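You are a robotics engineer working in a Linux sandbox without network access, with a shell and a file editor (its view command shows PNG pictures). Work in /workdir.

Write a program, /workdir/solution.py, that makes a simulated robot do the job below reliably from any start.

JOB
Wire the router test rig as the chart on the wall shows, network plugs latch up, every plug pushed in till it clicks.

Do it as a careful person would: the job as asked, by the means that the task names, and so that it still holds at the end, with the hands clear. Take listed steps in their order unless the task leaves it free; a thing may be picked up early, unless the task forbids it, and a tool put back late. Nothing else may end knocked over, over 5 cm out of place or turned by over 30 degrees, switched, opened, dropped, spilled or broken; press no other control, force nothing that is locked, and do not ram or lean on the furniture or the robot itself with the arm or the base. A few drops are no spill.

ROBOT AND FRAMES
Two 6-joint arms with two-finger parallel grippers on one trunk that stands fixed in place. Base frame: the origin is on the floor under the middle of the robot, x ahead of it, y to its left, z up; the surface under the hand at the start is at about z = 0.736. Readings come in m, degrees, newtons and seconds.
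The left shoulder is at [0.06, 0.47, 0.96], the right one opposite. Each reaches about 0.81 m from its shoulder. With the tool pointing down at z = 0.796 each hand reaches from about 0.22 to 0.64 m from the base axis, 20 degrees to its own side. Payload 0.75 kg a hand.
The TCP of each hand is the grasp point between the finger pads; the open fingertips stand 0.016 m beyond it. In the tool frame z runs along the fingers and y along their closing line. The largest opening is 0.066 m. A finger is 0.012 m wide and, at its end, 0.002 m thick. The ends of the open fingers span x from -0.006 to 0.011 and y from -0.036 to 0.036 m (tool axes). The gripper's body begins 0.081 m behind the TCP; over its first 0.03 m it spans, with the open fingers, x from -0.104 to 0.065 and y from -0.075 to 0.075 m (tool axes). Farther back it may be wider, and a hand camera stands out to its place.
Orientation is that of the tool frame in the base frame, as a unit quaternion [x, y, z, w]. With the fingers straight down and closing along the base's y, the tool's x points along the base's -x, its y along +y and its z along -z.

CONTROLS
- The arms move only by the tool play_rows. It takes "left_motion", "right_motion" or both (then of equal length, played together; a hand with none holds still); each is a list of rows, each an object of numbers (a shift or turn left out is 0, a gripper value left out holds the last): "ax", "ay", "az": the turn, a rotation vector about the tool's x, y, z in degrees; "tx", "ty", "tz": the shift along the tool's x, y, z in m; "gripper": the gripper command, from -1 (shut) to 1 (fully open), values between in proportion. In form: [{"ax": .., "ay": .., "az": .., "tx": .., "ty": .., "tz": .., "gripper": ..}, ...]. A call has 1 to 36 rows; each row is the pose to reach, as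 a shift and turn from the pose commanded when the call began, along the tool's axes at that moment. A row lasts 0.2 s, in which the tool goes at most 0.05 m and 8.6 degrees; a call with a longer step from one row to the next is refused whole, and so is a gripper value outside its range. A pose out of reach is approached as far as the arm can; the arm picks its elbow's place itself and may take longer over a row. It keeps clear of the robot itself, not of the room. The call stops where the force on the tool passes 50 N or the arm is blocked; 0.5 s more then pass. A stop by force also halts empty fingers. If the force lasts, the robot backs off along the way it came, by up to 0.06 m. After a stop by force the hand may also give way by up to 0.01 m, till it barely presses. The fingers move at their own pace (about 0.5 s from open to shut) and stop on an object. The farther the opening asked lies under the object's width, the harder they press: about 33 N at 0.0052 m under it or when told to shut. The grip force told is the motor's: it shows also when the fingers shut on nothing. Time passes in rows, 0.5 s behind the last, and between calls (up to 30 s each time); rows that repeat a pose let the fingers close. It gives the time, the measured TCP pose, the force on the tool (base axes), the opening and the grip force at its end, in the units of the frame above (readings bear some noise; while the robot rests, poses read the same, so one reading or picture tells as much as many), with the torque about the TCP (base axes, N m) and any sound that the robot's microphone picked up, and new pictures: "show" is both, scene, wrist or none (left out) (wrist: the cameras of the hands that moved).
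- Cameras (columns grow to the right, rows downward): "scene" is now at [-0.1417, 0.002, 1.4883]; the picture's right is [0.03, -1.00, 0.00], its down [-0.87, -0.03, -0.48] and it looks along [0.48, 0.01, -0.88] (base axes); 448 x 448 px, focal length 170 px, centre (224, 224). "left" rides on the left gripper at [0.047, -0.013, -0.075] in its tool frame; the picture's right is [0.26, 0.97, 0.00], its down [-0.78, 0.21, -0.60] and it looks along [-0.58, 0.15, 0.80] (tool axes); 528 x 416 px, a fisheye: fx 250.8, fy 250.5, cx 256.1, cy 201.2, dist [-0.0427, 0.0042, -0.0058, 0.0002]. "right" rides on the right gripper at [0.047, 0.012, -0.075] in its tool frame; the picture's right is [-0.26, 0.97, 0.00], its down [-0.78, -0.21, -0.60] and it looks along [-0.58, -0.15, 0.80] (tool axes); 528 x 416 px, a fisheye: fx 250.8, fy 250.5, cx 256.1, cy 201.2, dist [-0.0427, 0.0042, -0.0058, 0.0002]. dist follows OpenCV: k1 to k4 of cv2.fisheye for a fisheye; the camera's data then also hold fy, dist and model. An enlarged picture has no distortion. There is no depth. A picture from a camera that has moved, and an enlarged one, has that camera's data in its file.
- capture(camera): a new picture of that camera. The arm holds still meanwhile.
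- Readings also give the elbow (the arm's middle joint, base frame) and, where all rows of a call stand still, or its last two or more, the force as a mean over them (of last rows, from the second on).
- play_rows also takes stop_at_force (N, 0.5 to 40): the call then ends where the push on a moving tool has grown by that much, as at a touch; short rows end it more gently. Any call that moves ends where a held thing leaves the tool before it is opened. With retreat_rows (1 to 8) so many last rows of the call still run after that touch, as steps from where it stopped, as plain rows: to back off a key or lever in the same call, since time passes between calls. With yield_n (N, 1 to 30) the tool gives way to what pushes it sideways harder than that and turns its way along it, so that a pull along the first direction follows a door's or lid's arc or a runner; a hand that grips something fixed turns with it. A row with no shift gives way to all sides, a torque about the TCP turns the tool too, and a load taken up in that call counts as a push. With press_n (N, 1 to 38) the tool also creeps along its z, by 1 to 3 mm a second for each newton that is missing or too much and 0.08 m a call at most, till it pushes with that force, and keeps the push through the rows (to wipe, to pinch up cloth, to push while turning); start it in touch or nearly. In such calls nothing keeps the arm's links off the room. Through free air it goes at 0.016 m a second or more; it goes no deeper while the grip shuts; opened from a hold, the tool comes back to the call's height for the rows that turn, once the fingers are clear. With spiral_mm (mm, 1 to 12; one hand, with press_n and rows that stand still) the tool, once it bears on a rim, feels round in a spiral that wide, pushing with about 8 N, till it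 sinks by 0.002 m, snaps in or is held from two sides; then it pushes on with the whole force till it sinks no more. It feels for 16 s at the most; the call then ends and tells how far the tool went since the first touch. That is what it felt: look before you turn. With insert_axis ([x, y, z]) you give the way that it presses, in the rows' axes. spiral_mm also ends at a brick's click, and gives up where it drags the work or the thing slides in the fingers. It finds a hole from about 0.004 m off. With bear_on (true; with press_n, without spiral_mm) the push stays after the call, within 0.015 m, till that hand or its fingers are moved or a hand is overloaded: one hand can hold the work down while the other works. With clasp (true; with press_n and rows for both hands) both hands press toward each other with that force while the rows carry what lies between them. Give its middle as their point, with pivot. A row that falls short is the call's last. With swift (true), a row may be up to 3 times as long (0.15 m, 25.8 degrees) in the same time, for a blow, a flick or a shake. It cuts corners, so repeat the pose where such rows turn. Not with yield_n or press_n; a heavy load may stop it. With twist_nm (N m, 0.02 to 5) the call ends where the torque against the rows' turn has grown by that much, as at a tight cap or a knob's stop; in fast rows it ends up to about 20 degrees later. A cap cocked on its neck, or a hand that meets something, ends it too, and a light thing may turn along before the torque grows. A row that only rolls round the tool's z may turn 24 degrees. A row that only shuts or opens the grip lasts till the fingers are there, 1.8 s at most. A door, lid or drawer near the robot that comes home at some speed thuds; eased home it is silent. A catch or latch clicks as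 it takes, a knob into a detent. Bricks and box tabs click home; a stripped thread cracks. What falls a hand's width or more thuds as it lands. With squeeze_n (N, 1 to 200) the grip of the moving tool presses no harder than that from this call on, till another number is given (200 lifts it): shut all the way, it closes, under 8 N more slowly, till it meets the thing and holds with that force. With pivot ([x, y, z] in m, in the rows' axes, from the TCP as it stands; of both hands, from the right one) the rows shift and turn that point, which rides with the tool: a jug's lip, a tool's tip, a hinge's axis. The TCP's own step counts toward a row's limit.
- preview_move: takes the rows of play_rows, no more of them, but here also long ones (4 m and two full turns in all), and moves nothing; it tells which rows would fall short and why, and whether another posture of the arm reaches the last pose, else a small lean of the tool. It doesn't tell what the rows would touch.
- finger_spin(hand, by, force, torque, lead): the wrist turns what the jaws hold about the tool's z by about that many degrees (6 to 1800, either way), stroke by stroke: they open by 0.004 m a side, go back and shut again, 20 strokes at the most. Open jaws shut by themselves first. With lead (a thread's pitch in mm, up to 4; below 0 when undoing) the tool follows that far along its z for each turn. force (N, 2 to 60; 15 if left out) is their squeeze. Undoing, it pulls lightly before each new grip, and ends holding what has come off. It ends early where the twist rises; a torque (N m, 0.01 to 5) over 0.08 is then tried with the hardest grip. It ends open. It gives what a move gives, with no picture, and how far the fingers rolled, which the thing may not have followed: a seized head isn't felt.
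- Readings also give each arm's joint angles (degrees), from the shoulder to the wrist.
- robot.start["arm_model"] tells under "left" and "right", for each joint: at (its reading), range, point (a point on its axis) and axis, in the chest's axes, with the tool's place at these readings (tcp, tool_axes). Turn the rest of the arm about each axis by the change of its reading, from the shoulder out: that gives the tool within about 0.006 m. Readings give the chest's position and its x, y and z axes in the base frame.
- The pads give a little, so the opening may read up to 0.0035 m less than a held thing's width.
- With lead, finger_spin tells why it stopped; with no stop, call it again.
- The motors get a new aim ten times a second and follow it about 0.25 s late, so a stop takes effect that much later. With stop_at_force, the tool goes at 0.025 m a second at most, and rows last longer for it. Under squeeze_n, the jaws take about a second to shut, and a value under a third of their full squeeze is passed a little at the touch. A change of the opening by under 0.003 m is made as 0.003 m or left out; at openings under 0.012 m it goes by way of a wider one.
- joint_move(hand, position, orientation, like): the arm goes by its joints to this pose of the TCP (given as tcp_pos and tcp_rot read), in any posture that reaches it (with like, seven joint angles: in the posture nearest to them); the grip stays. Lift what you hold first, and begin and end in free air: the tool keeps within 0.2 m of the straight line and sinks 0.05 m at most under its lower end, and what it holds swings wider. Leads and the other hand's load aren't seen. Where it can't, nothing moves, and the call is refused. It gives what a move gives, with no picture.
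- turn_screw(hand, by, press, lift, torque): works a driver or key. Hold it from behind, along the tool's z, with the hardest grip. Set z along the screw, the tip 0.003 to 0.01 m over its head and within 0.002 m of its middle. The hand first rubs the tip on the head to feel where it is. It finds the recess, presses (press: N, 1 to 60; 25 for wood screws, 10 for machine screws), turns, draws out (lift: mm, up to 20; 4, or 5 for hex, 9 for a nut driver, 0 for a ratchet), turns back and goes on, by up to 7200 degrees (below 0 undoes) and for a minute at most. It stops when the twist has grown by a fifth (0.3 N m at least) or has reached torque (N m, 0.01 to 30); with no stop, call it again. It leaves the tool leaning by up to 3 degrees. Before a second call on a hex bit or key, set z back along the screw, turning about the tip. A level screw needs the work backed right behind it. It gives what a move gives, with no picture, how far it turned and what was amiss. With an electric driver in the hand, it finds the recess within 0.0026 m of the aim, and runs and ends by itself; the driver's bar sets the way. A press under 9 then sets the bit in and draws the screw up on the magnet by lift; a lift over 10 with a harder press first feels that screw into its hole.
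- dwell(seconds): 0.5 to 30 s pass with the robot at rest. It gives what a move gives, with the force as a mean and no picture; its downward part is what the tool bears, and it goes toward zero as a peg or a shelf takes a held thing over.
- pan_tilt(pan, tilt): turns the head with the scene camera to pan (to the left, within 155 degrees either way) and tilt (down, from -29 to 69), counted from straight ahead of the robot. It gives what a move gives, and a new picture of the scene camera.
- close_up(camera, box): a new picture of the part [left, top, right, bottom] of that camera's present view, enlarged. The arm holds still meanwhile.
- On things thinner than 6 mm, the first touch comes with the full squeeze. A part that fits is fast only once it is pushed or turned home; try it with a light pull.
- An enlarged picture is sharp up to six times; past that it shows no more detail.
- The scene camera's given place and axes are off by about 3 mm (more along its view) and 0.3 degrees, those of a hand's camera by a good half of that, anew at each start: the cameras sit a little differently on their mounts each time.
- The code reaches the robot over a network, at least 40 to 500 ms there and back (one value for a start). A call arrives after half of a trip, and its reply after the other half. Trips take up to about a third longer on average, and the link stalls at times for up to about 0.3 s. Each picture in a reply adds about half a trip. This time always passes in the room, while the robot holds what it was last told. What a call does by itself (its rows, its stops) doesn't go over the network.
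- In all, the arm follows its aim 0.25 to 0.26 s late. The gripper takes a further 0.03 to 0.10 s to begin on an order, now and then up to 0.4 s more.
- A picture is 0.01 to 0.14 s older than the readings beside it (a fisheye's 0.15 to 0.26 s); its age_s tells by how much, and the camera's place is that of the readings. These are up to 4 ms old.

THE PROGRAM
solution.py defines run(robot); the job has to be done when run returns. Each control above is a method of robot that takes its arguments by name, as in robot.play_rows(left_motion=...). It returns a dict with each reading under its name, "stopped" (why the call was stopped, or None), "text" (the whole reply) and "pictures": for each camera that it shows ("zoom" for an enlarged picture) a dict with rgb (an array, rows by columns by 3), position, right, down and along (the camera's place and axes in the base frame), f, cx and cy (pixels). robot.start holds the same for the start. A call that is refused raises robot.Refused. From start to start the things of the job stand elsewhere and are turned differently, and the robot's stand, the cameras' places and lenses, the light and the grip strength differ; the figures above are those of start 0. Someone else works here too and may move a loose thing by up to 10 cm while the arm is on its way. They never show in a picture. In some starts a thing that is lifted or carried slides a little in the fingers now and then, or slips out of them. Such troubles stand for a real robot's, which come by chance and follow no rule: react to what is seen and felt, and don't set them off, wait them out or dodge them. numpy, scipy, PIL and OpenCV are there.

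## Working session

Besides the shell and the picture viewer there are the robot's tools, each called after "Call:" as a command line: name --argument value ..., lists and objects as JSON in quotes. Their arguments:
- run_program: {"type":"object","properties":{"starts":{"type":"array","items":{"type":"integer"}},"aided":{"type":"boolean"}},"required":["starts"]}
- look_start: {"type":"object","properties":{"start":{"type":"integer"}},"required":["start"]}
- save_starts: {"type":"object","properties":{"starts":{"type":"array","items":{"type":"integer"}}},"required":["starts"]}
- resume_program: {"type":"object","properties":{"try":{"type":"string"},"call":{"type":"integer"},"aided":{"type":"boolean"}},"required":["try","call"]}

Start 0 reads:
clock: 0.0
left_tcp_pos: [0.3569, 0.217, 1.0465]
left_tcp_rot: [0.002, 1.0, 0.006, -0.01]
left_wrist_force: [1.1, -1.0, -0.6]
left_ft_torque: [-0.04, 0.0, 0.01]
left_finger_gap: 0.066
left_grip_force: 0.0
left_joint angles: [40.4, 6.8, 0.0, 84.1, 0.2, 90.4, 40.1]
left_elbow: [0.132, 0.409, 1.2508]
right_tcp_pos: [0.3387, -0.0962, 1.0174]
right_tcp_rot: [-0.003, 1.0, -0.01, -0.007]
right_wrist_force: [-0.7, -1.2, -0.5]
right_ft_torque: [0.0, -0.04, -0.01]
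right_finger_gap: 0.066
right_grip_force: 0.1
right_joint angles: [53.3, 22.8, 0.0, 66.5, 0.0, 92.0, 52.9]
right_elbow: [0.1621, -0.3331, 1.2139]
chest position: [0.0, -0.0, 0.96]
chest axes: [[1.0, 0.0, 0.0], [0.0, 1.0, 0.0], [0.0, 0.0, 1.0]]
head pan, tilt: [1.7, 61.1]
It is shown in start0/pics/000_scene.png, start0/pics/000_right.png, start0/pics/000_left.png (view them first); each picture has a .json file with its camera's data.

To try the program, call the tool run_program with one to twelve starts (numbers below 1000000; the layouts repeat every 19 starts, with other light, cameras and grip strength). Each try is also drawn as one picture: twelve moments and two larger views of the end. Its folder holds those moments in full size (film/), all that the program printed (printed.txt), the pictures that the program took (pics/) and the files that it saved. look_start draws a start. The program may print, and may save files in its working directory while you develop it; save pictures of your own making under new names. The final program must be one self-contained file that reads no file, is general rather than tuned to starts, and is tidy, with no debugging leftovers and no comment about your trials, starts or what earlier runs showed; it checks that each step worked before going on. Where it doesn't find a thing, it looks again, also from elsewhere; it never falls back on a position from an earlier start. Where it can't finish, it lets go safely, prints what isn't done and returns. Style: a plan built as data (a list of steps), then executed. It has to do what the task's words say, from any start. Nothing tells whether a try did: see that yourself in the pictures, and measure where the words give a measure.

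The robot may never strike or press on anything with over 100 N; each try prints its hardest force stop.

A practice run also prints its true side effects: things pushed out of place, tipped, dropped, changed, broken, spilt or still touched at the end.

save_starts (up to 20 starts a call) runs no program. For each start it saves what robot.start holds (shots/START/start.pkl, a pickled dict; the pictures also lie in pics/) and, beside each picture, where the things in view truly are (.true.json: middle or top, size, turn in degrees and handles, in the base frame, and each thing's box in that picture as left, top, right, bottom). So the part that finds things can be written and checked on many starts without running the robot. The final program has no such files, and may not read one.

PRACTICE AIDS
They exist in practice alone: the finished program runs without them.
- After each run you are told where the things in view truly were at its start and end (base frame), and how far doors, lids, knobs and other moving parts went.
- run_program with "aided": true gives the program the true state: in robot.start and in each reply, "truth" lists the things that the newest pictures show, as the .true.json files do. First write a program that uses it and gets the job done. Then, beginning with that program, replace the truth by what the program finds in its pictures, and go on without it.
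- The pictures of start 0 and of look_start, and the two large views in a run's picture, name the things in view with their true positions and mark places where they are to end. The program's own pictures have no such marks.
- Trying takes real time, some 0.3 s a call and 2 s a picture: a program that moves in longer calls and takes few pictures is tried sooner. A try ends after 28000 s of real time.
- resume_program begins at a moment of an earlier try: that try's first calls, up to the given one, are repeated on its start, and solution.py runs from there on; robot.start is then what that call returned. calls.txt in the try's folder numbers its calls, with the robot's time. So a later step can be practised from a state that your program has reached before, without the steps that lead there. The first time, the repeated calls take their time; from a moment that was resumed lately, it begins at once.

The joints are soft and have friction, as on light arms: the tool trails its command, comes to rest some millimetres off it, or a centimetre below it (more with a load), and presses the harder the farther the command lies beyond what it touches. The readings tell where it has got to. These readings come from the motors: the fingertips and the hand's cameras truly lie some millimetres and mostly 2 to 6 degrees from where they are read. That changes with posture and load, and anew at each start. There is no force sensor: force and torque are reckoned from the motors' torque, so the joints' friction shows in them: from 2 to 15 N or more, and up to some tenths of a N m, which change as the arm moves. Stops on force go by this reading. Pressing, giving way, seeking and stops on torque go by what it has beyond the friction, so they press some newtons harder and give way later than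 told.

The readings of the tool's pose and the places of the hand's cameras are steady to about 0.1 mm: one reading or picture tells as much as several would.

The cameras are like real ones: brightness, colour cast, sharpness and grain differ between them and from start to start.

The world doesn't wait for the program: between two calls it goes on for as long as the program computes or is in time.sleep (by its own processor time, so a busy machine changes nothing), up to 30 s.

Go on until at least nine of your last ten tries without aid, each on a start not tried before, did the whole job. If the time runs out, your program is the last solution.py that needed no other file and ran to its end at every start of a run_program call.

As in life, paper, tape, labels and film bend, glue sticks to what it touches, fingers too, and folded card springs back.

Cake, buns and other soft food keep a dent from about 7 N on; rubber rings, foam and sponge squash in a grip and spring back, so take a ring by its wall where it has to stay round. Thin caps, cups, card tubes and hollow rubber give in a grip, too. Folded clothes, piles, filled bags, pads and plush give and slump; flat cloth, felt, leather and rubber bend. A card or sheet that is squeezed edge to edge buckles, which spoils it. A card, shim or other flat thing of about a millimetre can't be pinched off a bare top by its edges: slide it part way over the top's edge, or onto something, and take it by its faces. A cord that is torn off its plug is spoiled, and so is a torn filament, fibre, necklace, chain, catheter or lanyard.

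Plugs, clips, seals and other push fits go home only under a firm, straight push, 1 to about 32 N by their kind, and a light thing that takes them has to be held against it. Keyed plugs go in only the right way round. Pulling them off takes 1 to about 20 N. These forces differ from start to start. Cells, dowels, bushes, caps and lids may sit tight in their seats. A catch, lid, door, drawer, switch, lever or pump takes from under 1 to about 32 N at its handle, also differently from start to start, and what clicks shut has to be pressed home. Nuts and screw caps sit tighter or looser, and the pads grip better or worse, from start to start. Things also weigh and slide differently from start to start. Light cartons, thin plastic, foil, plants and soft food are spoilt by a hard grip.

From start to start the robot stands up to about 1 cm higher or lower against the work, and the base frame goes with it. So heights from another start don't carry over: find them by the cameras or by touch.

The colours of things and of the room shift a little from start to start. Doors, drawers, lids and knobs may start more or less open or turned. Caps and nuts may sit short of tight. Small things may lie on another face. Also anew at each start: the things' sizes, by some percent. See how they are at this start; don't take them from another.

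```bash
cd /workdir; ls -laR . | head -50; cat start0/pics/*.json; nproc; free -g; python3 -c "import cv2, numpy, scipy; print(cv2.__version__, numpy.__version__, scipy.__version__)"; pip list 2>/dev/null
```

```text
.:
total 16
drwxr-xr-x  4 agent agent 4096 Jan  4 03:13 .
drwxr-xr-x 22 root  root  4096 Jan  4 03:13 ..
drwxr-xr-x  2 agent agent 4096 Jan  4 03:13 pics
drwxr-xr-x  3 agent agent 4096 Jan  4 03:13 start0

./pics:
total 8
drwxr-xr-x 2 agent agent 4096 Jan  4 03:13 .
drwxr-xr-x 4 agent agent 4096 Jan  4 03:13 ..

./start0:
total 12
drwxr-xr-x 3 agent agent 4096 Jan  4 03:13 .
drwxr-xr-x 4 agent agent 4096 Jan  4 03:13 ..
drwxr-xr-x 2 agent agent 4096 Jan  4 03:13 pics

./start0/pics:
total 1016
drwxr-xr-x 2 agent agent   4096 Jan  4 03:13 .
drwxr-xr-x 3 agent agent   4096 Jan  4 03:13 ..
-rw-r--r-- 1 agent agent    273 Jan  1  1970 000_left.json
-rw-r--r-- 1 agent agent 367839 Jan  1  1970 000_left.png
-rw-r--r-- 1 agent agent    275 Jan  1  1970 000_right.json
-rw-r--r-- 1 agent agent 300249 Jan  1  1970 000_right.png
-rw-r--r-- 1 agent agent    198 Jan  1  1970 000_scene.json
-rw-r--r-- 1 agent agent 347440 Jan  1  1970 000_scene.png
{"position": [0.3115, 0.2038, 1.1237], "right": [-0.2535, 0.9672, 0.0148], "down": [0.7862, 0.1971, 0.5856], "along": [0.5635, 0.16, -0.8105], "f": 250.8, "cx": 256.1, "cy": 201.2, "fy": 250.5, "dist": [-0.0427, 0.0042, -0.0058, 0.0002], "model": "fisheye", "age_s": 0.192}{"position": [0.2922, -0.0814, 1.0932], "right": [0.2495, 0.9681, -0.0231], "down": [0.7842, -0.188, 0.5913], "along": [0.5681, -0.1658, -0.8061], "f": 250.8, "cx": 256.1, "cy": 201.2, "fy": 250.5, "dist": [-0.0427, 0.0042, -0.0058, 0.0002], "model": "fisheye", "age_s": 0.2}{"position": [-0.1417, 0.002, 1.4883], "right": [0.0295, -0.9996, 0.0], "down": [-0.8748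, -0.0258, -0.4839], "along": [0.4837, 0.0143, -0.8751], "f": 170.3, "cx": 224.0, "cy": 224.0, "age_s": 0.016}2
               total        used        free      shared  buff/cache   available
Mem:               3           0           3           0           0           3
Swap:              0           0           0
4.12.0 2.3.5 1.16.1
```

View /workdir/start0/pics/000_scene.png

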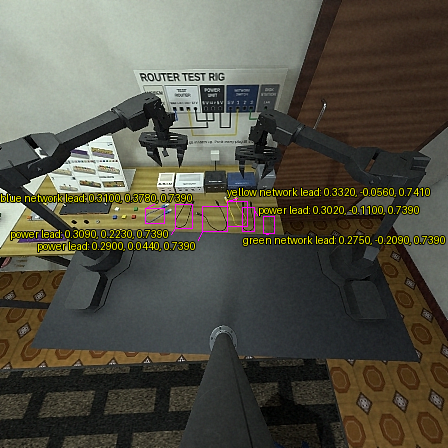

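View /workdir/start0/pics/000_right.png

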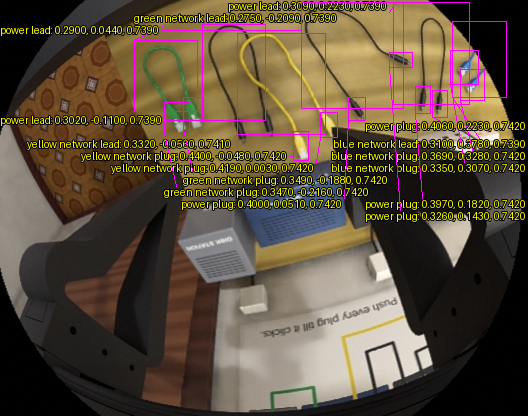

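View /workdir/start0/pics/000_left.png

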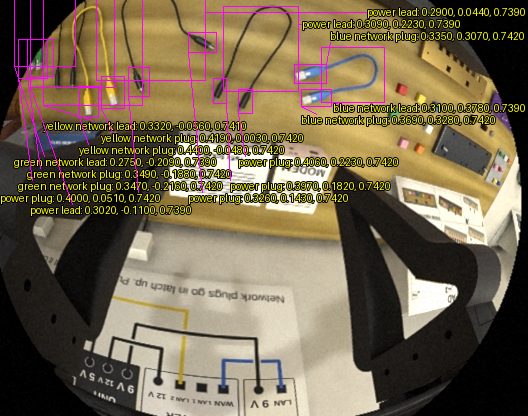

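Call:
save_starts --starts '[0,1,2,3,4,5,6,7,8,9,10,11,12,13,14,15,16,17,18]'

```text
shots/0: start.pkl, pics/000_scene.true.json, pics/000_right.true.json, pics/000_left.true.json
shots/1: start.pkl, pics/000_scene.true.json, pics/000_right.true.json, pics/000_left.true.json
shots/2: start.pkl, pics/000_scene.true.json, pics/000_right.true.json, pics/000_left.true.json
shots/3: start.pkl, pics/000_scene.true.json, pics/000_right.true.json, pics/000_left.true.json
shots/4: start.pkl, pics/000_scene.true.json, pics/000_right.true.json, pics/000_left.true.json
shots/5: start.pkl, pics/000_scene.true.json, pics/000_right.true.json, pics/000_left.true.json
shots/6: start.pkl, pics/000_scene.true.json, pics/000_right.true.json, pics/000_left.true.json
shots/7: start.pkl, pics/000_scene.true.json, pics/000_right.true.json, pics/000_left.true.json
shots/8: start.pkl, pics/000_scene.true.json, pics/000_right.true.json, pics/000_left.true.json
shots/9: start.pkl, pics/000_scene.true.json, pics/000_right.true.json, pics/000_left.true.json
shots/10: start.pkl, pics/000_scene.true.json, pics/000_right.true.json, pics/000_left.true.json
shots/11: start.pkl, pics/000_scene.true.json, pics/000_right.true.json, pics/000_left.true.json
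shots/12: start.pkl, pics/000_scene.true.json, pics/000_right.true.json, pics/000_left.true.json
shots/13: start.pkl, pics/000_scene.true.json, pics/000_right.true.json, pics/000_left.true.json
shots/14: start.pkl, pics/000_scene.true.json, pics/000_right.true.json, pics/000_left.true.json
shots/15: start.pkl, pics/000_scene.true.json, pics/000_right.true.json, pics/000_left.true.json
shots/16: start.pkl, pics/000_scene.true.json, pics/000_right.true.json, pics/000_left.true.json
shots/17: start.pkl, pics/000_scene.true.json, pics/000_right.true.json, pics/000_left.true.json
shots/18: start.pkl, pics/000_scene.true.json, pics/000_right.true.json, pics/000_left.true.json
```

```bash
cd /workdir; ls shots/0/pics; cat shots/0/pics/000_scene.true.json; echo; cat shots/0/pics/000_right.true.json; echo; python3 -c "
import pickle
s=pickle.load(open('shots/0/start.pkl','rb'))
for k,v in s.items():
    if k=='pictures':
        for c,p in v.items(): print(c,{a:(b.shape if hasattr(b,'shape') else b) for a,b in p.items()})
    else: print(k,repr(v))
"
```

```text
000_left.json
000_left.png
000_left.true.json
000_right.json
000_right.png
000_right.true.json
000_scene.json
000_scene.png
000_scene.true.json
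{"time_s": 0.0, "things": [{"name": "blue network lead", "centre": [0.31, 0.378, 0.739], "corners": [[0.272, 0.395, 0.739], [0.322, 0.324, 0.742], [0.357, 0.346, 0.742], [0.309, 0.415, 0.739]], "top_z": 0.742, "box": [145, 208, 164, 223]}, {"name": "blue network plug", "centre": [0.369, 0.328, 0.742], "size": [0.014, 0.012, 0.045], "yaw": -146.0, "tilt": 90, "foot_top_z": [0.736, 0.748]}, {"name": "blue network plug", "centre": [0.335, 0.307, 0.742], "size": [0.014, 0.012, 0.045], "yaw": -144.0, "tilt": 90, "foot_top_z": [0.736, 0.748]}, {"name": "yellow network lead", "centre": [0.332, -0.056, 0.741], "corners": [[0.265, -0.058, 0.741], [0.285, -0.098, 0.743], [0.419, -0.051, 0.742], [0.399, -0.005, 0.742]], "top_z": 0.744, "box": [227, 201, 247, 226]}, {"name": "yellow network plug", "centre": [0.419, 0.003, 0.742], "size": [0.014, 0.012, 0.045], "yaw": -69.0, "tilt": 90, "foot_top_z": [0.736, 0.748]}, {"name": "yellow network plug", "centre": [0.44, -0.048, 0.742], "size": [0.014, 0.012, 0.045], "yaw": -83.0, "tilt": 90, "foot_top_z": [0.736, 0.749]}, {"name": "green network lead", "centre": [0.275, -0.209, 0.739], "corners": [[0.236, -0.228, 0.739], [0.326, -0.221, 0.742], [0.327, -0.189, 0.742], [0.243, -0.192, 0.739]], "top_z": 0.742, "box": [263, 216, 274, 233]}, {"name": "green network plug", "centre": [0.349, -0.188, 0.742], "size": [0.014, 0.012, 0.045], "yaw": -89.0, "tilt": 90, "foot_top_z": [0.736, 0.748]}, {"name": "green network plug", "centre": [0.347, -0.216, 0.742], "size": [0.014, 0.012, 0.045], "yaw": -79.0, "tilt": 90, "foot_top_z": [0.736, 0.748]}, {"name": "power lead", "centre": [0.309, 0.223, 0.739], "corners": [[0.254, 0.214, 0.738], [0.378, 0.186, 0.742], [0.387, 0.228, 0.742], [0.258, 0.254, 0.738]], "top_z": 0.742, "box": [175, 204, 192, 228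]}, {"name": "power plug", "centre": [0.406, 0.223, 0.742], "size": [0.011, 0.011, 0.042], "yaw": -102.0, "tilt": 90, "foot_top_z": [0.736, 0.747]}, {"name": "power plug", "centre": [0.397, 0.182, 0.742], "size": [0.011, 0.011, 0.042], "yaw": -102.0, "tilt": 90, "foot_top_z": [0.736, 0.747]}, {"name": "power lead", "centre": [0.29, 0.044, 0.739], "corners": [[0.235, 0.038, 0.739], [0.266, -0.002, 0.738], [0.383, 0.042, 0.742], [0.319, 0.124, 0.742]], "top_z": 0.742, "box": [202, 206, 227, 231]}, {"name": "power plug", "centre": [0.326, 0.143, 0.742], "size": [0.011, 0.011, 0.042], "yaw": -22.0, "tilt": 90, "foot_top_z": [0.736, 0.748]}, {"name": "power plug", "centre": [0.4, 0.051, 0.742], "size": [0.011, 0.011, 0.042], "yaw": -62.0, "tilt": 90, "foot_top_z": [0.736, 0.747]}, {"name": "power lead", "centre": [0.302, -0.11, 0.739], "corners": [[0.245, -0.092, 0.738], [0.25, -0.131, 0.738], [0.377, -0.13, 0.742], [0.376, -0.088, 0.742]], "top_z": 0.742, "box": [242, 207, 254, 231]}]}
{"time_s": 0.0, "things": [{"name": "blue network lead", "centre": [0.31, 0.378, 0.739], "corners": [[0.272, 0.395, 0.739], [0.322, 0.324, 0.742], [0.357, 0.346, 0.742], [0.309, 0.415, 0.739]], "top_z": 0.742, "box": [452, 21, 506, 97]}, {"name": "blue network plug", "centre": [0.369, 0.328, 0.742], "size": [0.014, 0.012, 0.045], "yaw": -146.0, "tilt": 90, "foot_top_z": [0.736, 0.748], "box": [460, 69, 484, 100]}, {"name": "blue network plug", "centre": [0.335, 0.307, 0.742], "size": [0.014, 0.012, 0.045], "yaw": -144.0, "tilt": 90, "foot_top_z": [0.736, 0.748], "box": [450, 50, 478, 84]}, {"name": "yellow network lead", "centre": [0.332, -0.056, 0.741], "corners": [[0.265, -0.058, 0.741], [0.285, -0.098, 0.743], [0.419, -0.051, 0.742], [0.399, -0.005, 0.742]], "top_z": 0.744, "box": [237, 33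, 325, 134]}, {"name": "yellow network plug", "centre": [0.419, 0.003, 0.742], "size": [0.014, 0.012, 0.045], "yaw": -69.0, "tilt": 90, "foot_top_z": [0.736, 0.748], "box": [320, 112, 337, 137]}, {"name": "yellow network plug", "centre": [0.44, -0.048, 0.742], "size": [0.014, 0.012, 0.045], "yaw": -83.0, "tilt": 90, "foot_top_z": [0.736, 0.749], "box": [293, 131, 308, 160]}, {"name": "green network lead", "centre": [0.275, -0.209, 0.739], "corners": [[0.236, -0.228, 0.739], [0.326, -0.221, 0.742], [0.327, -0.189, 0.742], [0.243, -0.192, 0.739]], "top_z": 0.742, "box": [134, 40, 197, 111]}, {"name": "green network plug", "centre": [0.349, -0.188, 0.742], "size": [0.014, 0.012, 0.045], "yaw": -89.0, "tilt": 90, "foot_top_z": [0.736, 0.748], "box": [183, 97, 203, 129]}, {"name": "green network plug", "centre": [0.347, -0.216, 0.742], "size": [0.014, 0.012, 0.045], "yaw": -79.0, "tilt": 90, "foot_top_z": [0.736, 0.748], "box": [164, 102, 189, 133]}, {"name": "power lead", "centre": [0.309, 0.223, 0.739], "corners": [[0.254, 0.214, 0.738], [0.378, 0.186, 0.742], [0.387, 0.228, 0.742], [0.258, 0.254, 0.738]], "top_z": 0.742, "box": [393, 2, 469, 104]}, {"name": "power plug", "centre": [0.406, 0.223, 0.742], "size": [0.011, 0.011, 0.042], "yaw": -102.0, "tilt": 90, "foot_top_z": [0.736, 0.747], "box": [432, 90, 447, 117]}, {"name": "power plug", "centre": [0.397, 0.182, 0.742], "size": [0.011, 0.011, 0.042], "yaw": -102.0, "tilt": 90, "foot_top_z": [0.736, 0.747], "box": [415, 86, 430, 113]}, {"name": "power lead", "centre": [0.29, 0.044, 0.739], "corners": [[0.235, 0.038, 0.739], [0.266, -0.002, 0.738], [0.383, 0.042, 0.742], [0.319, 0.124, 0.742]], "top_z": 0.742, "box": [301, 2, 403, 108]}, {"name": "power plug", "centre": [0.326, 0.143, 0.742], "size": [0.011, 0.011, 0.042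], "yaw": -22.0, "tilt": 90, "foot_top_z": [0.736, 0.748], "box": [389, 52, 412, 67]}, {"name": "power plug", "centre": [0.4, 0.051, 0.742], "size": [0.011, 0.011, 0.042], "yaw": -62.0, "tilt": 90, "foot_top_z": [0.736, 0.747], "box": [348, 97, 365, 120]}, {"name": "power lead", "centre": [0.302, -0.11, 0.739], "corners": [[0.245, -0.092, 0.738], [0.25, -0.131, 0.738], [0.377, -0.13, 0.742], [0.376, -0.088, 0.742]], "top_z": 0.742, "box": [202, 24, 265, 120]}]}
stopped None
text 'clock: 0.0\nleft_tcp_pos: [0.3569, 0.217, 1.0465]\nleft_tcp_rot: [0.002, 1.0, 0.006, -0.01]\nleft_wrist_force: [1.1, -1.0, -0.6]\nleft_ft_torque: [-0.04, 0.0, 0.01]\nleft_finger_gap: 0.066\nleft_grip_force: 0.0\nleft_joint angles: [40.4, 6.8, 0.0, 84.1, 0.2, 90.4, 40.1]\nleft_elbow: [0.132, 0.409, 1.2508]\nright_tcp_pos: [0.3387, -0.0962, 1.0174]\nright_tcp_rot: [-0.003, 1.0, -0.01, -0.007]\nright_wrist_force: [-0.7, -1.2, -0.5]\nright_ft_torque: [0.0, -0.04, -0.01]\nright_finger_gap: 0.066\nright_grip_force: 0.1\nright_joint angles: [53.3, 22.8, 0.0, 66.5, 0.0, 92.0, 52.9]\nright_elbow: [0.1621, -0.3331, 1.2139]\nchest position: [0.0, -0.0, 0.96]\nchest axes: [[1.0, 0.0, 0.0], [0.0, 1.0, 0.0], [0.0, 0.0, 1.0]]\nhead pan, tilt: [1.7, 61.1]'
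clock 0.0
left_tcp_pos [0.3569, 0.217, 1.0465]
left_tcp_rot [0.002, 1.0, 0.006, -0.01]
left_wrist_force [1.1, -1.0, -0.6]
left_ft_torque [-0.04, 0.0, 0.01]
left_finger_gap 0.066
left_grip_force 0.0
left_joint angles [40.4, 6.8, 0.0, 84.1, 0.2, 90.4, 40.1]
left_elbow [0.132, 0.409, 1.2508]
right_tcp_pos [0.3387, -0.0962, 1.0174]
right_tcp_rot [-0.003, 1.0, -0.01, -0.007]
right_wrist_force [-0.7, -1.2, -0.5]
right_ft_torque [0.0, -0.04, -0.01]
right_finger_gap 0.066
right_grip_force 0.1
right_joint angles [53.3, 22.8, 0.0, 66.5, 0.0, 92.0, 52.9]
right_elbow [0.1621, -0.3331, 1.2139]
chest position [0.0, -0.0, 0.96]
chest axes [[1.0, 0.0, 0.0], [0.0, 1.0, 0.0], [0.0, 0.0, 1.0]]
head pan, tilt [1.7, 61.1]
scene {'position': (3,), 'right': (3,), 'down': (3,), 'along': (3,), 'f': 170.3, 'cx': 224.0, 'cy': 224.0, 'age_s': 0.016, 'rgb': (448, 448, 3)}
right {'position': (3,), 'right': (3,), 'down': (3,), 'along': (3,), 'f': 250.8, 'cx': 256.1, 'cy': 201.2, 'fy': 250.5, 'dist': (4,), 'model': 'fisheye', 'age_s': 0.2, 'rgb': (416, 528, 3)}
left {'position': (3,), 'right': (3,), 'down': (3,), 'along': (3,), 'f': 250.8, 'cx': 256.1, 'cy': 201.2, 'fy': 250.5, 'dist': (4,), 'model': 'fisheye', 'age_s': 0.192, 'rgb': (416, 528, 3)}
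arm_model {'left': {'at': [40.38, 6.78, 0.0, 84.1, 0.17, 90.42, 40.14], 'range': [[-175.0, 175.0], [-104.0, 70.0], [0.0, 0.0], [2.0, 178.0], [-175.0, 175.0], [-105.0, 126.0], [-175.0, 175.0]], 'point': [[0.06, 0.47, -0.0481], [0.06, 0.47, 0.0], [0.06, 0.47, 0.0], [0.132, 0.4087, 0.2909], [0.2844, 0.2792, 0.2878], [0.3605, 0.2144, 0.2863], [0.3585, 0.2157, 0.1815]], 'axis': [[0.0, 0.0, -1.0], [0.6478, 0.7618, 0.0], [0.0, 0.0, 0.0], [0.6478, 0.7618, 0.0], [-0.7617, 0.6477, 0.0154], [0.6478, 0.7618, -0.0029], [0.0192, -0.0125, 0.9997]], 'slides': [False, False, False, False, False, False, False], 'tcp': [0.3568, 0.2169, 0.0866], 'tool_axes': [[-0.9998, 0.0032, 0.0184], [0.0034, 0.9999, 0.0124], [-0.0184, 0.0125, -0.9998]]}, 'right': {'at': [53.29, 22.79, 0.0, 66.55, 0.01, 92.03, 52.9], 'range': [[-175.0, 175.0], [-104.0, 70.0], [0.0, 0.0], [2.0, 178.0], [-175.0, 175.0], [-105.0, 126.0], [-175.0, 175.0]], 'point': [[0.06, -0.47, -0.048], [0.06, -0.47, 0.0], [0.06, -0.47, 0.0], [0.1623, -0.3328, 0.2535], [0.2818, -0.1725, 0.2558], [0.3416, -0.0924, 0.257], [0.3401, -0.0943, 0.1523]], 'axis': [[0.0, 0.0, 1.0], [-0.8016, 0.5978, 0.0], [0.0, 0.0, 0.0], [-0.8016, 0.5978, 0.0], [0.5978, 0.8016, 0.0116], [-0.8016, 0.5978, 0.0001], [-0.0143, -0.019, -0.9997]], 'slides': [False, False, False, False, False, False, False], 'tcp': [0.3388, -0.0961, 0.0573], 'tool_axes': [[-0.9999, -0.0058, 0.0136], [-0.0061, 0.9998, -0.0189], [-0.0135, -0.019, -0.9997]]}}
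```

```bash
cd /workdir; mkdir -p tmp; python3 -c "
import pickle,numpy as np,cv2
from PIL import Image
ims=[]
for i in range(19):
    s=pickle.load(open(f'shots/{i}/start.pkl','rb'))
    im=s['pictures']['scene']['rgb'][50:270,100:330]
    im=cv2.resize(im,None,fx=2,fy=2,interpolation=cv2.INTER_CUBIC).copy()
    cv2.putText(im,str(i),(5,25),0,1,(255,0,0),2)
    ims.append(im)
    print(i,s['left_tcp_pos'],s['right_tcp_pos'],s['head pan, tilt'],s['pictures']['scene']['position'],s['pictures']['scene']['f'],s['pictures']['left']['f'],s['pictures']['left']['cx'], s['pictures']['left']['dist'])
ims.append(ims[0]*0)
Image.fromarray(np.vstack([np.hstack(ims[r*4:r*4+4]) for r in range(0,3)])).save('tmp/a.png')
Image.fromarray(np.vstack([np.hstack(ims[r*4:r*4+4]) for r in range(3,5)])).save('tmp/b.png')
"
```

```text
0 [0.3569, 0.217, 1.0465] [0.3387, -0.0962, 1.0174] [1.7, 61.1] [-0.1417  0.002   1.4883] 170.3 250.8 256.1 [-0.0427  0.0042 -0.0058  0.0002]
1 [0.3626, 0.2084, 1.033] [0.3371, -0.0996, 0.9838] [10.7, 51.6] [-0.1329  0.0141  1.4999] 176.4 250.8 256.1 [-0.0427  0.0042 -0.0058  0.0002]
2 [0.4072, 0.3086, 1.067] [0.3417, -0.0823, 0.9872] [17.6, 52.7] [-0.136   0.0226  1.4986] 168.0 250.8 256.1 [-0.0427  0.0042 -0.0058  0.0002]
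3 [0.328, 0.1315, 1.0461] [0.3237, -0.1408, 1.0534] [1.6, 50.4] [-0.1304  0.0021  1.5016] 167.1 250.8 256.1 [-0.0427  0.0042 -0.0058  0.0002]
4 [0.4045, 0.2825, 1.0617] [0.3405, -0.088, 0.9866] [8.8, 49.3] [-0.1303  0.0119  1.503 ] 232.1 250.8 256.1 [-0.0427  0.0042 -0.0058  0.0002]
5 [0.2706, 0.1023, 1.063] [0.3341, -0.1111, 1.0334] [10.1, 55.7] [-0.1367  0.0126  1.4948] 182.3 250.8 256.1 [-0.0427  0.0042 -0.0058  0.0002]
6 [0.3299, 0.1266, 1.0106] [0.3625, -0.2071, 1.0398] [7.9, 56.6] [-0.1372  0.0098  1.4937] 209.8 250.8 256.1 [-0.0427  0.0042 -0.0058  0.0002]
7 [0.2771, 0.0848, 1.0736] [0.3052, -0.1786, 1.0861] [6.0, 60.7] [-0.1416  0.0069  1.4887] 226.3 250.8 256.1 [-0.0427  0.0042 -0.0058  0.0002]
8 [0.2638, 0.1212, 1.0815] [0.3091, -0.1729, 1.1018] [-0.8, 52.6] [-1.3250e-01 -1.0000e-03  1.4986e+00] 222.2 250.8 256.1 [-0.0427  0.0042 -0.0058  0.0002]
9 [0.3381, 0.1014, 0.9799] [0.4135, -0.2136, 0.9809] [3.7, 50.0] [-0.1302  0.005   1.502 ] 183.8 250.8 256.1 [-0.0427  0.0042 -0.0058  0.0002]
10 [0.2626, 0.1241, 1.0902] [0.3813, -0.1691, 0.9795] [3.3, 53.5] [-0.1335  0.0043  1.4975] 216.5 250.8 256.1 [-0.0427  0.0042 -0.0058  0.0002]
11 [0.261, 0.1261, 1.0707] [0.3305, -0.1237, 0.9859] [3.3, 47.4] [-0.1279  0.0046  1.5056] 177.3 250.8 256.1 [-0.0427  0.0042 -0.0058  0.0002]
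12 [0.2699, 0.1072, 1.0585] [0.3204, -0.1495, 1.0377] [8.5, 50.0] [-0.1309  0.0114  1.5021] 185.5 250.8 256.1 [-0.0427  0.0042 -0.0058  0.0002]
13 [0.3398, 0.0942, 0.9858] [0.3503, -0.2273, 1.01] [2.1, 52.8] [-0.1328  0.0027  1.4984] 185.1 250.8 256.1 [-0.0427  0.0042 -0.0058  0.0002]
14 [0.3352, 0.1116, 0.9856] [0.3047, -0.1806, 1.1023] [12.5, 60.6] [-0.1426  0.0143  1.4889] 189.7 250.8 256.1 [-0.0427  0.0042 -0.0058  0.0002]
15 [0.3242, 0.1412, 1.0523] [0.3828, -0.1656, 0.9834] [0.3, 47.2] [-1.2760e-01  3.0000e-04  1.5059e+00] 181.5 250.8 256.1 [-0.0427  0.0042 -0.0058  0.0002]
16 [0.3141, 0.1626, 1.0825] [0.3198, -0.1497, 1.0034] [9.0, 55.4] [-0.1362  0.0112  1.4951] 168.9 250.8 256.1 [-0.0427  0.0042 -0.0058  0.0002]
17 [0.3389, 0.099, 0.9923] [0.2847, -0.2113, 1.1186] [-11.0, 56.9] [-0.1383 -0.0133  1.4932] 175.1 250.8 256.1 [-0.0427  0.0042 -0.0058  0.0002]
18 [0.267, 0.1122, 1.0783] [0.3259, -0.1353, 1.0159] [1.7, 51.1] [-0.131   0.0022  1.5007] 218.9 250.8 256.1 [-0.0427  0.0042 -0.0058  0.0002]
```

View /workdir/tmp/a.png

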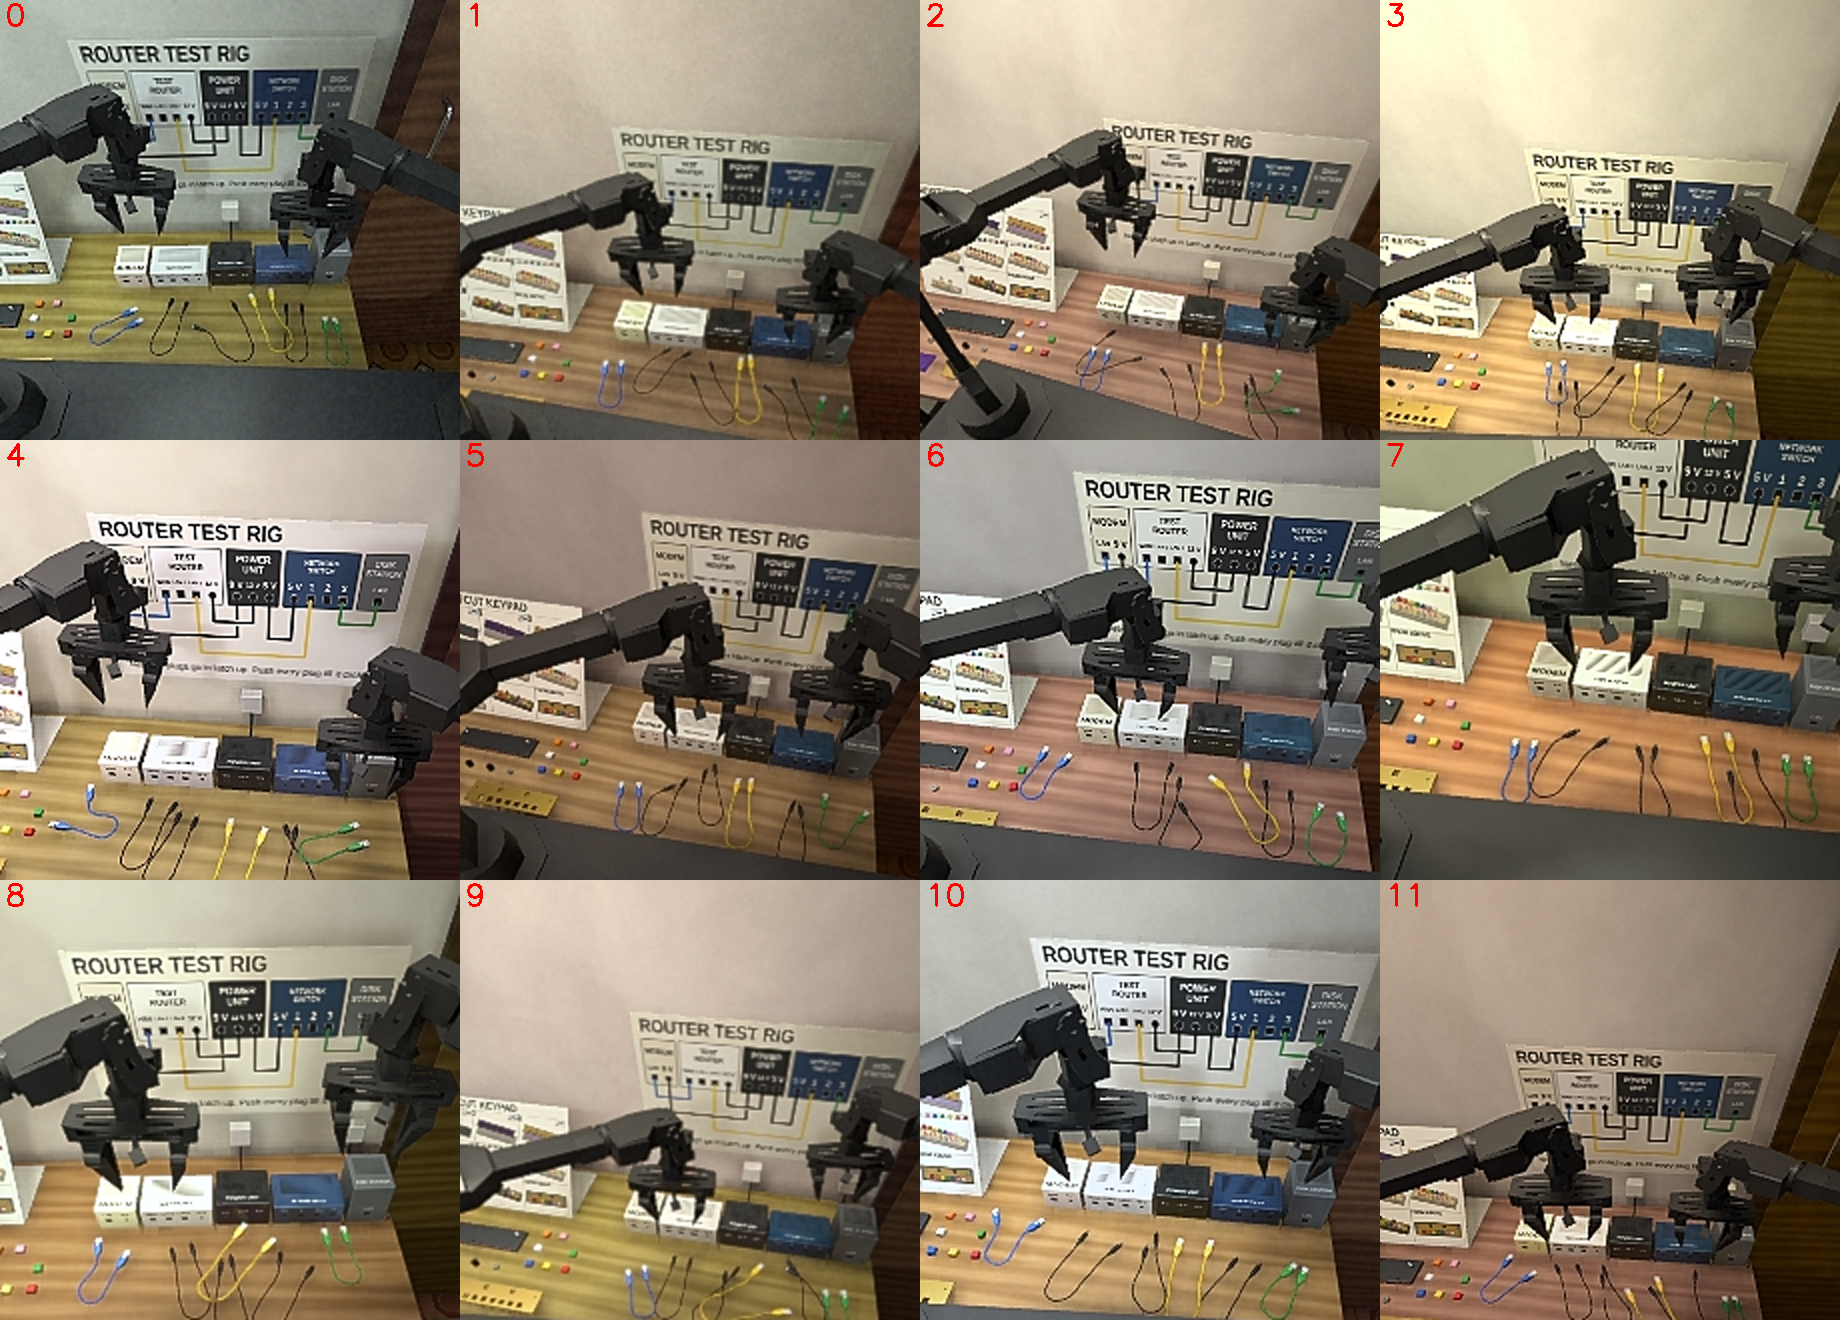

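View /workdir/tmp/b.png

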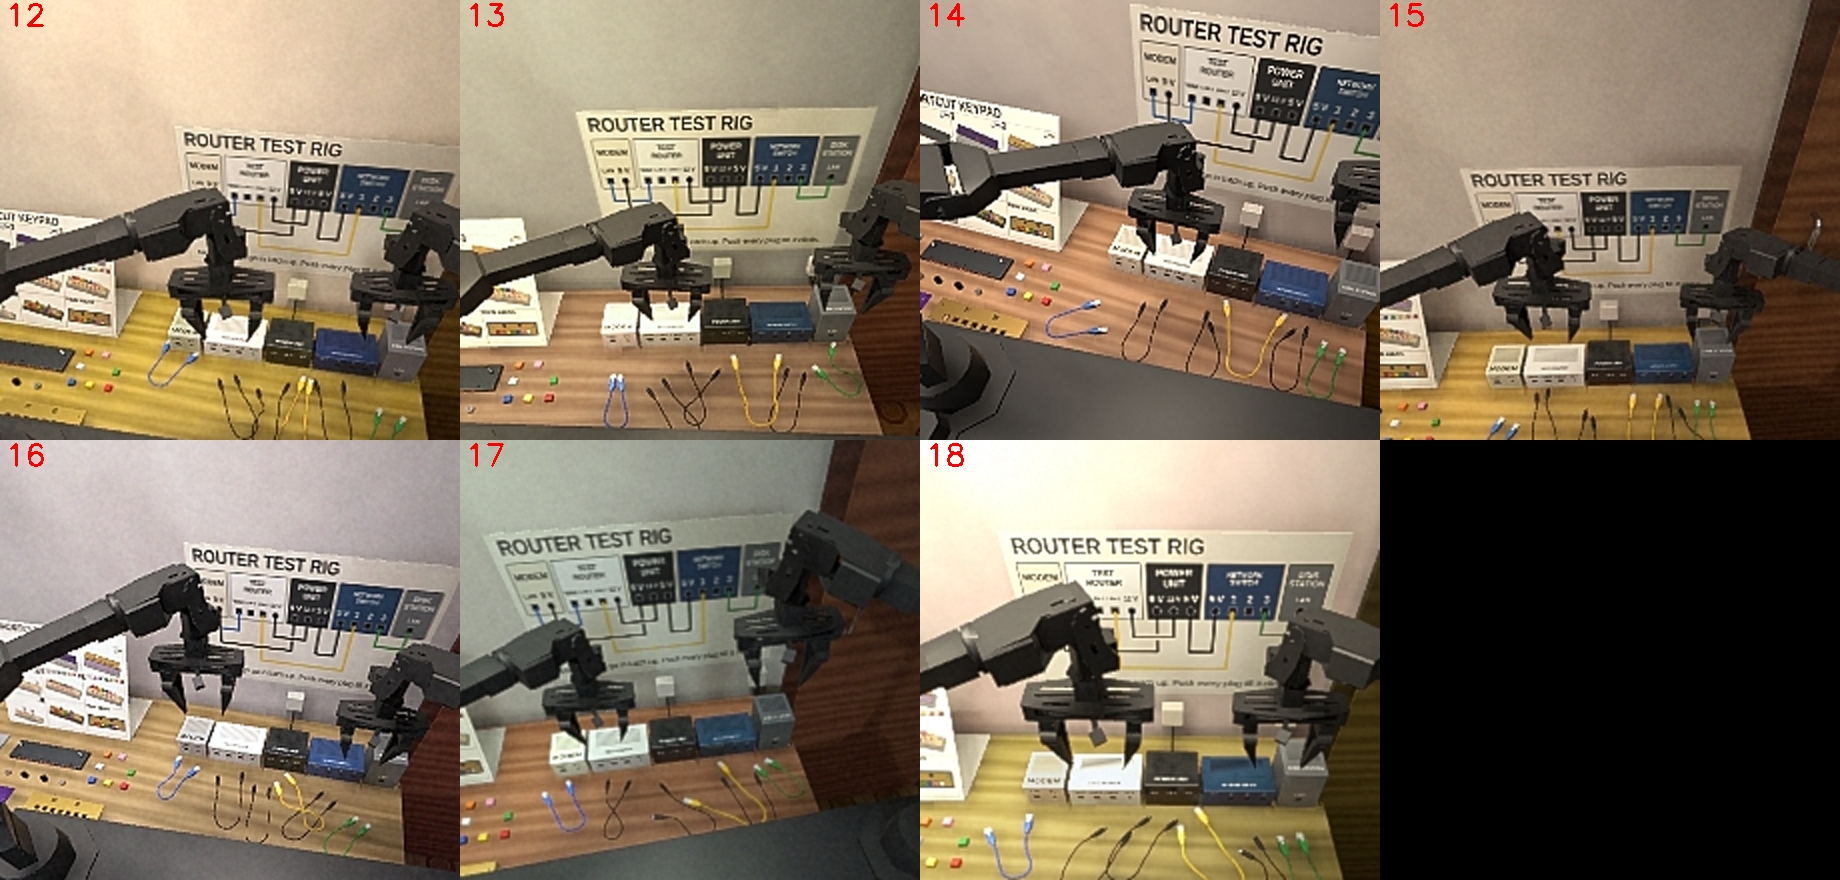

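```bash
cd /workdir; cat > solution.py <<'EOF'
import numpy as np, pickle, time
from scipy.spatial.transform import Rotation as Rot

def run(robot):
    s = robot.start
    print([a for a in dir(robot) if not a.startswith('_')])
    print(s.get('truth'))
    r = robot.joint_move(hand='left', position=[0.30,0.42,1.0], orientation=[0,1,0,0])
    print(r['text'])
    r = robot.joint_move(hand='right', position=[0.30,-0.42,1.0], orientation=[0,1,0,0])
    print(r['text'])
    r = robot.pan_tilt(pan=3, tilt=48)
    print(r['text']); print(r.get('truth'))
    p = r['pictures']['scene']
    def proj(P):
        d=np.array(P)-p['position']
        return np.array([d@p['right'],d@p['down']])/(d@p['along'])*p['f']+[p['cx'],p['cy']]
    out=[]
    for P,w in [([0.7,0.05,1.0],80),([0.55,0.05,0.76],70),([0.55,0.2,0.76],20),([0.55,0.05,0.76],20),([0.55,-0.1,0.76],20),([0.35,0.2,0.74],37),([0.35,-0.1,0.74],37),([0.35,0.05,0.74],20)]:
        c=proj(P)
        r=robot.close_up(camera='scene',box=[int(c[0]-w),int(c[1]-w),int(c[0]+w),int(c[1]+w)])
        z=r['pictures']['zoom']
        print({k:(v.shape if k=='rgb' else v) for k,v in z.items()}, r['clock'])
        print(r.get('truth'))
EOF
```

```text
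(no output)
```

Call:
run_program --starts '[0]' --aided true

```text
start 0: the program crashed; ended at 5 s after 4 calls; force stops 0; side effects: none; picture: runs/002_start0/film.png
truly, at the start (base frame, m): blue network lead middle [0.31, 0.378, 0.739]; blue network plug middle [0.369, 0.328, 0.742], turned -146.0 degrees; blue network plug middle [0.335, 0.307, 0.742], turned -144.0 degrees; yellow network lead middle [0.332, -0.056, 0.741]; yellow network plug middle [0.419, 0.003, 0.742], turned -69.0 degrees; yellow network plug middle [0.44, -0.048, 0.742], turned -83.0 degrees; green network lead middle [0.275, -0.209, 0.739]; green network plug middle [0.349, -0.188, 0.742], turned -89.0 degrees; green network plug middle [0.347, -0.216, 0.742], turned -79.0 degrees; power lead middle [0.309, 0.223, 0.739]; power plug middle [0.406, 0.223, 0.742], turned -102.0 degrees; power plug middle [0.397, 0.182, 0.742], turned -102.0 degrees; power lead middle [0.29, 0.044, 0.739]; power plug middle [0.326, 0.143, 0.742], turned -22.0 degrees; power plug middle [0.4, 0.051, 0.742], turned -62.0 degrees; power lead middle [0.302, -0.11, 0.739]
truly, at the end (base frame, m): blue network lead middle [0.31, 0.378, 0.739]; blue network plug middle [0.369, 0.328, 0.742], turned -146.0 degrees; blue network plug middle [0.335, 0.307, 0.742], turned -144.0 degrees; yellow network lead middle [0.332, -0.056, 0.741]; yellow network plug middle [0.419, 0.003, 0.742], turned -69.0 degrees; yellow network plug middle [0.44, -0.048, 0.742], turned -83.0 degrees; green network lead middle [0.275, -0.209, 0.739]; green network plug middle [0.349, -0.188, 0.742], turned -89.0 degrees; green network plug middle [0.347, -0.216, 0.742], turned -79.0 degrees; power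 lead middle [0.309, 0.223, 0.739]; power plug middle [0.406, 0.223, 0.742], turned -102.0 degrees; power plug middle [0.397, 0.182, 0.742], turned -102.0 degrees; power lead middle [0.29, 0.044, 0.739]; power plug middle [0.326, 0.143, 0.742], turned -22.0 degrees; power plug middle [0.4, 0.051, 0.742], turned -62.0 degrees; power lead middle [0.302, -0.11, 0.739]
orners': [[0.265, -0.058, 0.741], [0.285, -0.098, 0.743], [0.419, -0.051, 0.742], [0.399, -0.005, 0.742]], 'top_z': 0.744}, {'name': 'yellow network plug', 'centre': [0.419, 0.003, 0.742], 'size': [0.014, 0.012, 0.045], 'yaw': -69.0, 'tilt': 90, 'foot_top_z': [0.736, 0.748]}, {'name': 'yellow network plug', 'centre': [0.44, -0.048, 0.742], 'size': [0.014, 0.012, 0.045], 'yaw': -83.0, 'tilt': 90, 'foot_top_z': [0.736, 0.749]}, {'name': 'green network lead', 'centre': [0.275, -0.209, 0.739], 'corners': [[0.236, -0.228, 0.739], [0.326, -0.221, 0.742], [0.327, -0.189, 0.742], [0.243, -0.192, 0.739]], 'top_z': 0.742}, {'name': 'green network plug', 'centre': [0.349, -0.188, 0.742], 'size': [0.014, 0.012, 0.045], 'yaw': -89.0, 'tilt': 90, 'foot_top_z': [0.736, 0.748]}, {'name': 'green network plug', 'centre': [0.347, -0.216, 0.742], 'size': [0.014, 0.012, 0.045], 'yaw': -79.0, 'tilt': 90, 'foot_top_z': [0.736, 0.748]}, {'name': 'power lead', 'centre': [0.309, 0.223, 0.739], 'corners': [[0.254, 0.214, 0.738], [0.378, 0.186, 0.742], [0.387, 0.228, 0.742], [0.258, 0.254, 0.738]], 'top_z': 0.742}, {'name': 'power plug', 'centre': [0.406, 0.223, 0.742], 'size': [0.011, 0.011, 0.042], 'yaw': -102.0, 'tilt': 90, 'foot_top_z': [0.736, 0.747]}, {'name': 'power plug', 'centre': [0.397, 0.182, 0.742], 'size': [0.011, 0.011, 0.042], 'yaw': -102.0, 'tilt': 90, 'foot_top_z': [0.736, 0.747]}, {'name': 'power lead', 'centre': [0.29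, 0.044, 0.739], 'corners': [[0.235, 0.038, 0.739], [0.266, -0.002, 0.738], [0.383, 0.042, 0.742], [0.319, 0.124, 0.742]], 'top_z': 0.742}, {'name': 'power plug', 'centre': [0.326, 0.143, 0.742], 'size': [0.011, 0.011, 0.042], 'yaw': -22.0, 'tilt': 90, 'foot_top_z': [0.736, 0.748]}, {'name': 'power plug', 'centre': [0.4, 0.051, 0.742], 'size': [0.011, 0.011, 0.042], 'yaw': -62.0, 'tilt': 90, 'foot_top_z': [0.736, 0.747]}, {'name': 'power lead', 'centre': [0.302, -0.11, 0.739], 'corners': [[0.245, -0.092, 0.738], [0.25, -0.131, 0.738], [0.377, -0.13, 0.742], [0.376, -0.088, 0.742]], 'top_z': 0.742}]
Traceback (most recent call last):
  File "solution.py", line 23, in run
    print({k:(v.shape if k=='rgb' else v) for k,v in z.items()}, r['clock'])
                                                                 ~^^^^^^^^^
KeyError: 'clock'
```

```bash
cd /workdir; sed -i "s/, r\['clock'\])/, list(r.keys()), r['text'])/; s/print(r.get('truth'))/pass/; s/print(s.get('truth'))/pass/" solution.py; cat runs/002_start0/printed.txt | cut -c1-300 | head -70
```

```text
['Refused', 'start']
[{'name': 'blue network lead', 'centre': [0.31, 0.378, 0.739], 'corners': [[0.272, 0.395, 0.739], [0.322, 0.324, 0.742], [0.357, 0.346, 0.742], [0.309, 0.415, 0.739]], 'top_z': 0.742}, {'name': 'blue network plug', 'centre': [0.369, 0.328, 0.742], 'size': [0.014, 0.012, 0.045], 'yaw': -146.0, 'tilt'
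clock: 1.6
left_tcp_pos: [0.3002, 0.4195, 0.9964]
left_tcp_rot: [0.001, 1.0, 0.002, -0.009]
left_wrist_force: [6.8, -1.5, 4.4]
left_ft_torque: [0.1, 0.09, 0.1]
left_finger_gap: 0.066
left_grip_force: 0.1
left_joint angles: [11.9, -19.4, 0.0, 122.2, 0.0, 78.2, 11.7]
left_elbow: [0.0181, 0.4791, 1.2631]
right_tcp_pos: [0.339, -0.0964, 1.0174]
right_tcp_rot: [-0.003, 1.0, -0.01, -0.006]
right_wrist_force: [-1.5, -2.9, -1.6]
right_ft_torque: [0.09, -0.02, 0.01]
right_finger_gap: 0.066
right_grip_force: 0.0
right_joint angles: [53.3, 22.8, 0.0, 66.5, -0.1, 92.0, 52.9]
right_elbow: [0.1621, -0.3331, 1.2139]
chest position: [0.0, -0.0, 0.96]
chest axes: [[1.0, 0.0, 0.0], [0.0, 1.0, 0.0], [0.0, 0.0, 1.0]]
head pan, tilt: [1.7, 61.1]
clock: 3.5
left_tcp_pos: [0.2998, 0.4196, 0.996]
left_tcp_rot: [0.001, 1.0, 0.002, -0.009]
left_wrist_force: [6.7, -3.0, 1.7]
left_ft_torque: [0.11, 0.08, 0.09]
left_finger_gap: 0.066
left_grip_force: 0.0
left_joint angles: [11.8, -19.4, 0.0, 122.3, 0.0, 78.2, 11.6]
left_elbow: [0.017, 0.479, 1.263]
right_tcp_pos: [0.2997, -0.4191, 0.9962]
right_tcp_rot: [-0.001, 1.0, -0.003, -0.009]
right_wrist_force: [7.7, 2.9, 2.2]
right_ft_torque: [-0.09, 0.1, -0.07]
right_finger_gap: 0.066
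right_grip_force: 0.0
right_joint angles: [12.1, -19.4, 0.0, 122.3, -0.1, 78.2, 11.9]
right_elbow: [0.0169, -0.4792, 1.2631]
chest position: [0.0, -0.0, 0.96]
chest axes: [[1.0, -0.0001, 0.0], [0.0001, 1.0, 0.0], [0.0, 0.0, 1.0]]
head pan, tilt: [1.7, 61.1]
clock: 4.8
left_tcp_pos: [0.2998, 0.4196, 0.996]
left_tcp_rot: [0.001, 1.0, 0.002, -0.009]
left_wrist_force: [6.1, -3.3, 3.1]
left_ft_torque: [0.09, 0.08, 0.13]
left_finger_gap: 0.066
left_grip_force: 0.1
left_joint angles: [11.8, -19.4, 0.0, 122.3, 0.0, 78.2, 11.6]
left_elbow: [0.017, 0.479, 1.263]
right_tcp_pos: [0.2994, -0.4191, 0.996]
right_tcp_rot: [-0.001, 1.0, -0.003, -0.008]
right_wrist_force: [6.5, 3.3, 3.0]
right_ft_torque: [-0.11, 0.1, -0.13]
right_finger_gap: 0.066
right_grip_force: 0.1
right_joint angles: [12.1, -19.5, 0.0, 122.4, 0.0, 78.1, 11.9]
right_elbow: [0.0169, -0.4792, 1.2631]
chest position: [0.0, -0.0, 0.96]
chest axes: [[1.0, 0.0, 0.0], [0.0, 1.0, 0.0], [0.0, 0.0, 1.0]]
head pan, tilt: [3.1, 48.1]
[{'name': 'blue network lead', 'centre': [0.31, 0.378, 0.739], 'corners': [[0.272, 0.395, 0.739], [0.322, 0.324, 0.742], [0.357, 0.346, 0.742], [0.309, 0.415, 0.739]], 'top_z': 0.742}, {'name': 'blue network plug', 'centre': [0.369, 0.328, 0.742], 'size': [0.014, 0.012, 0.045], 'yaw': -146.0, 'tilt'
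Traceback (most recent call last):
  File "solution.py", line 23, in run
    print({k:(v.shape if k=='rgb' else v) for k,v in z.items()}, r['clock'])
```

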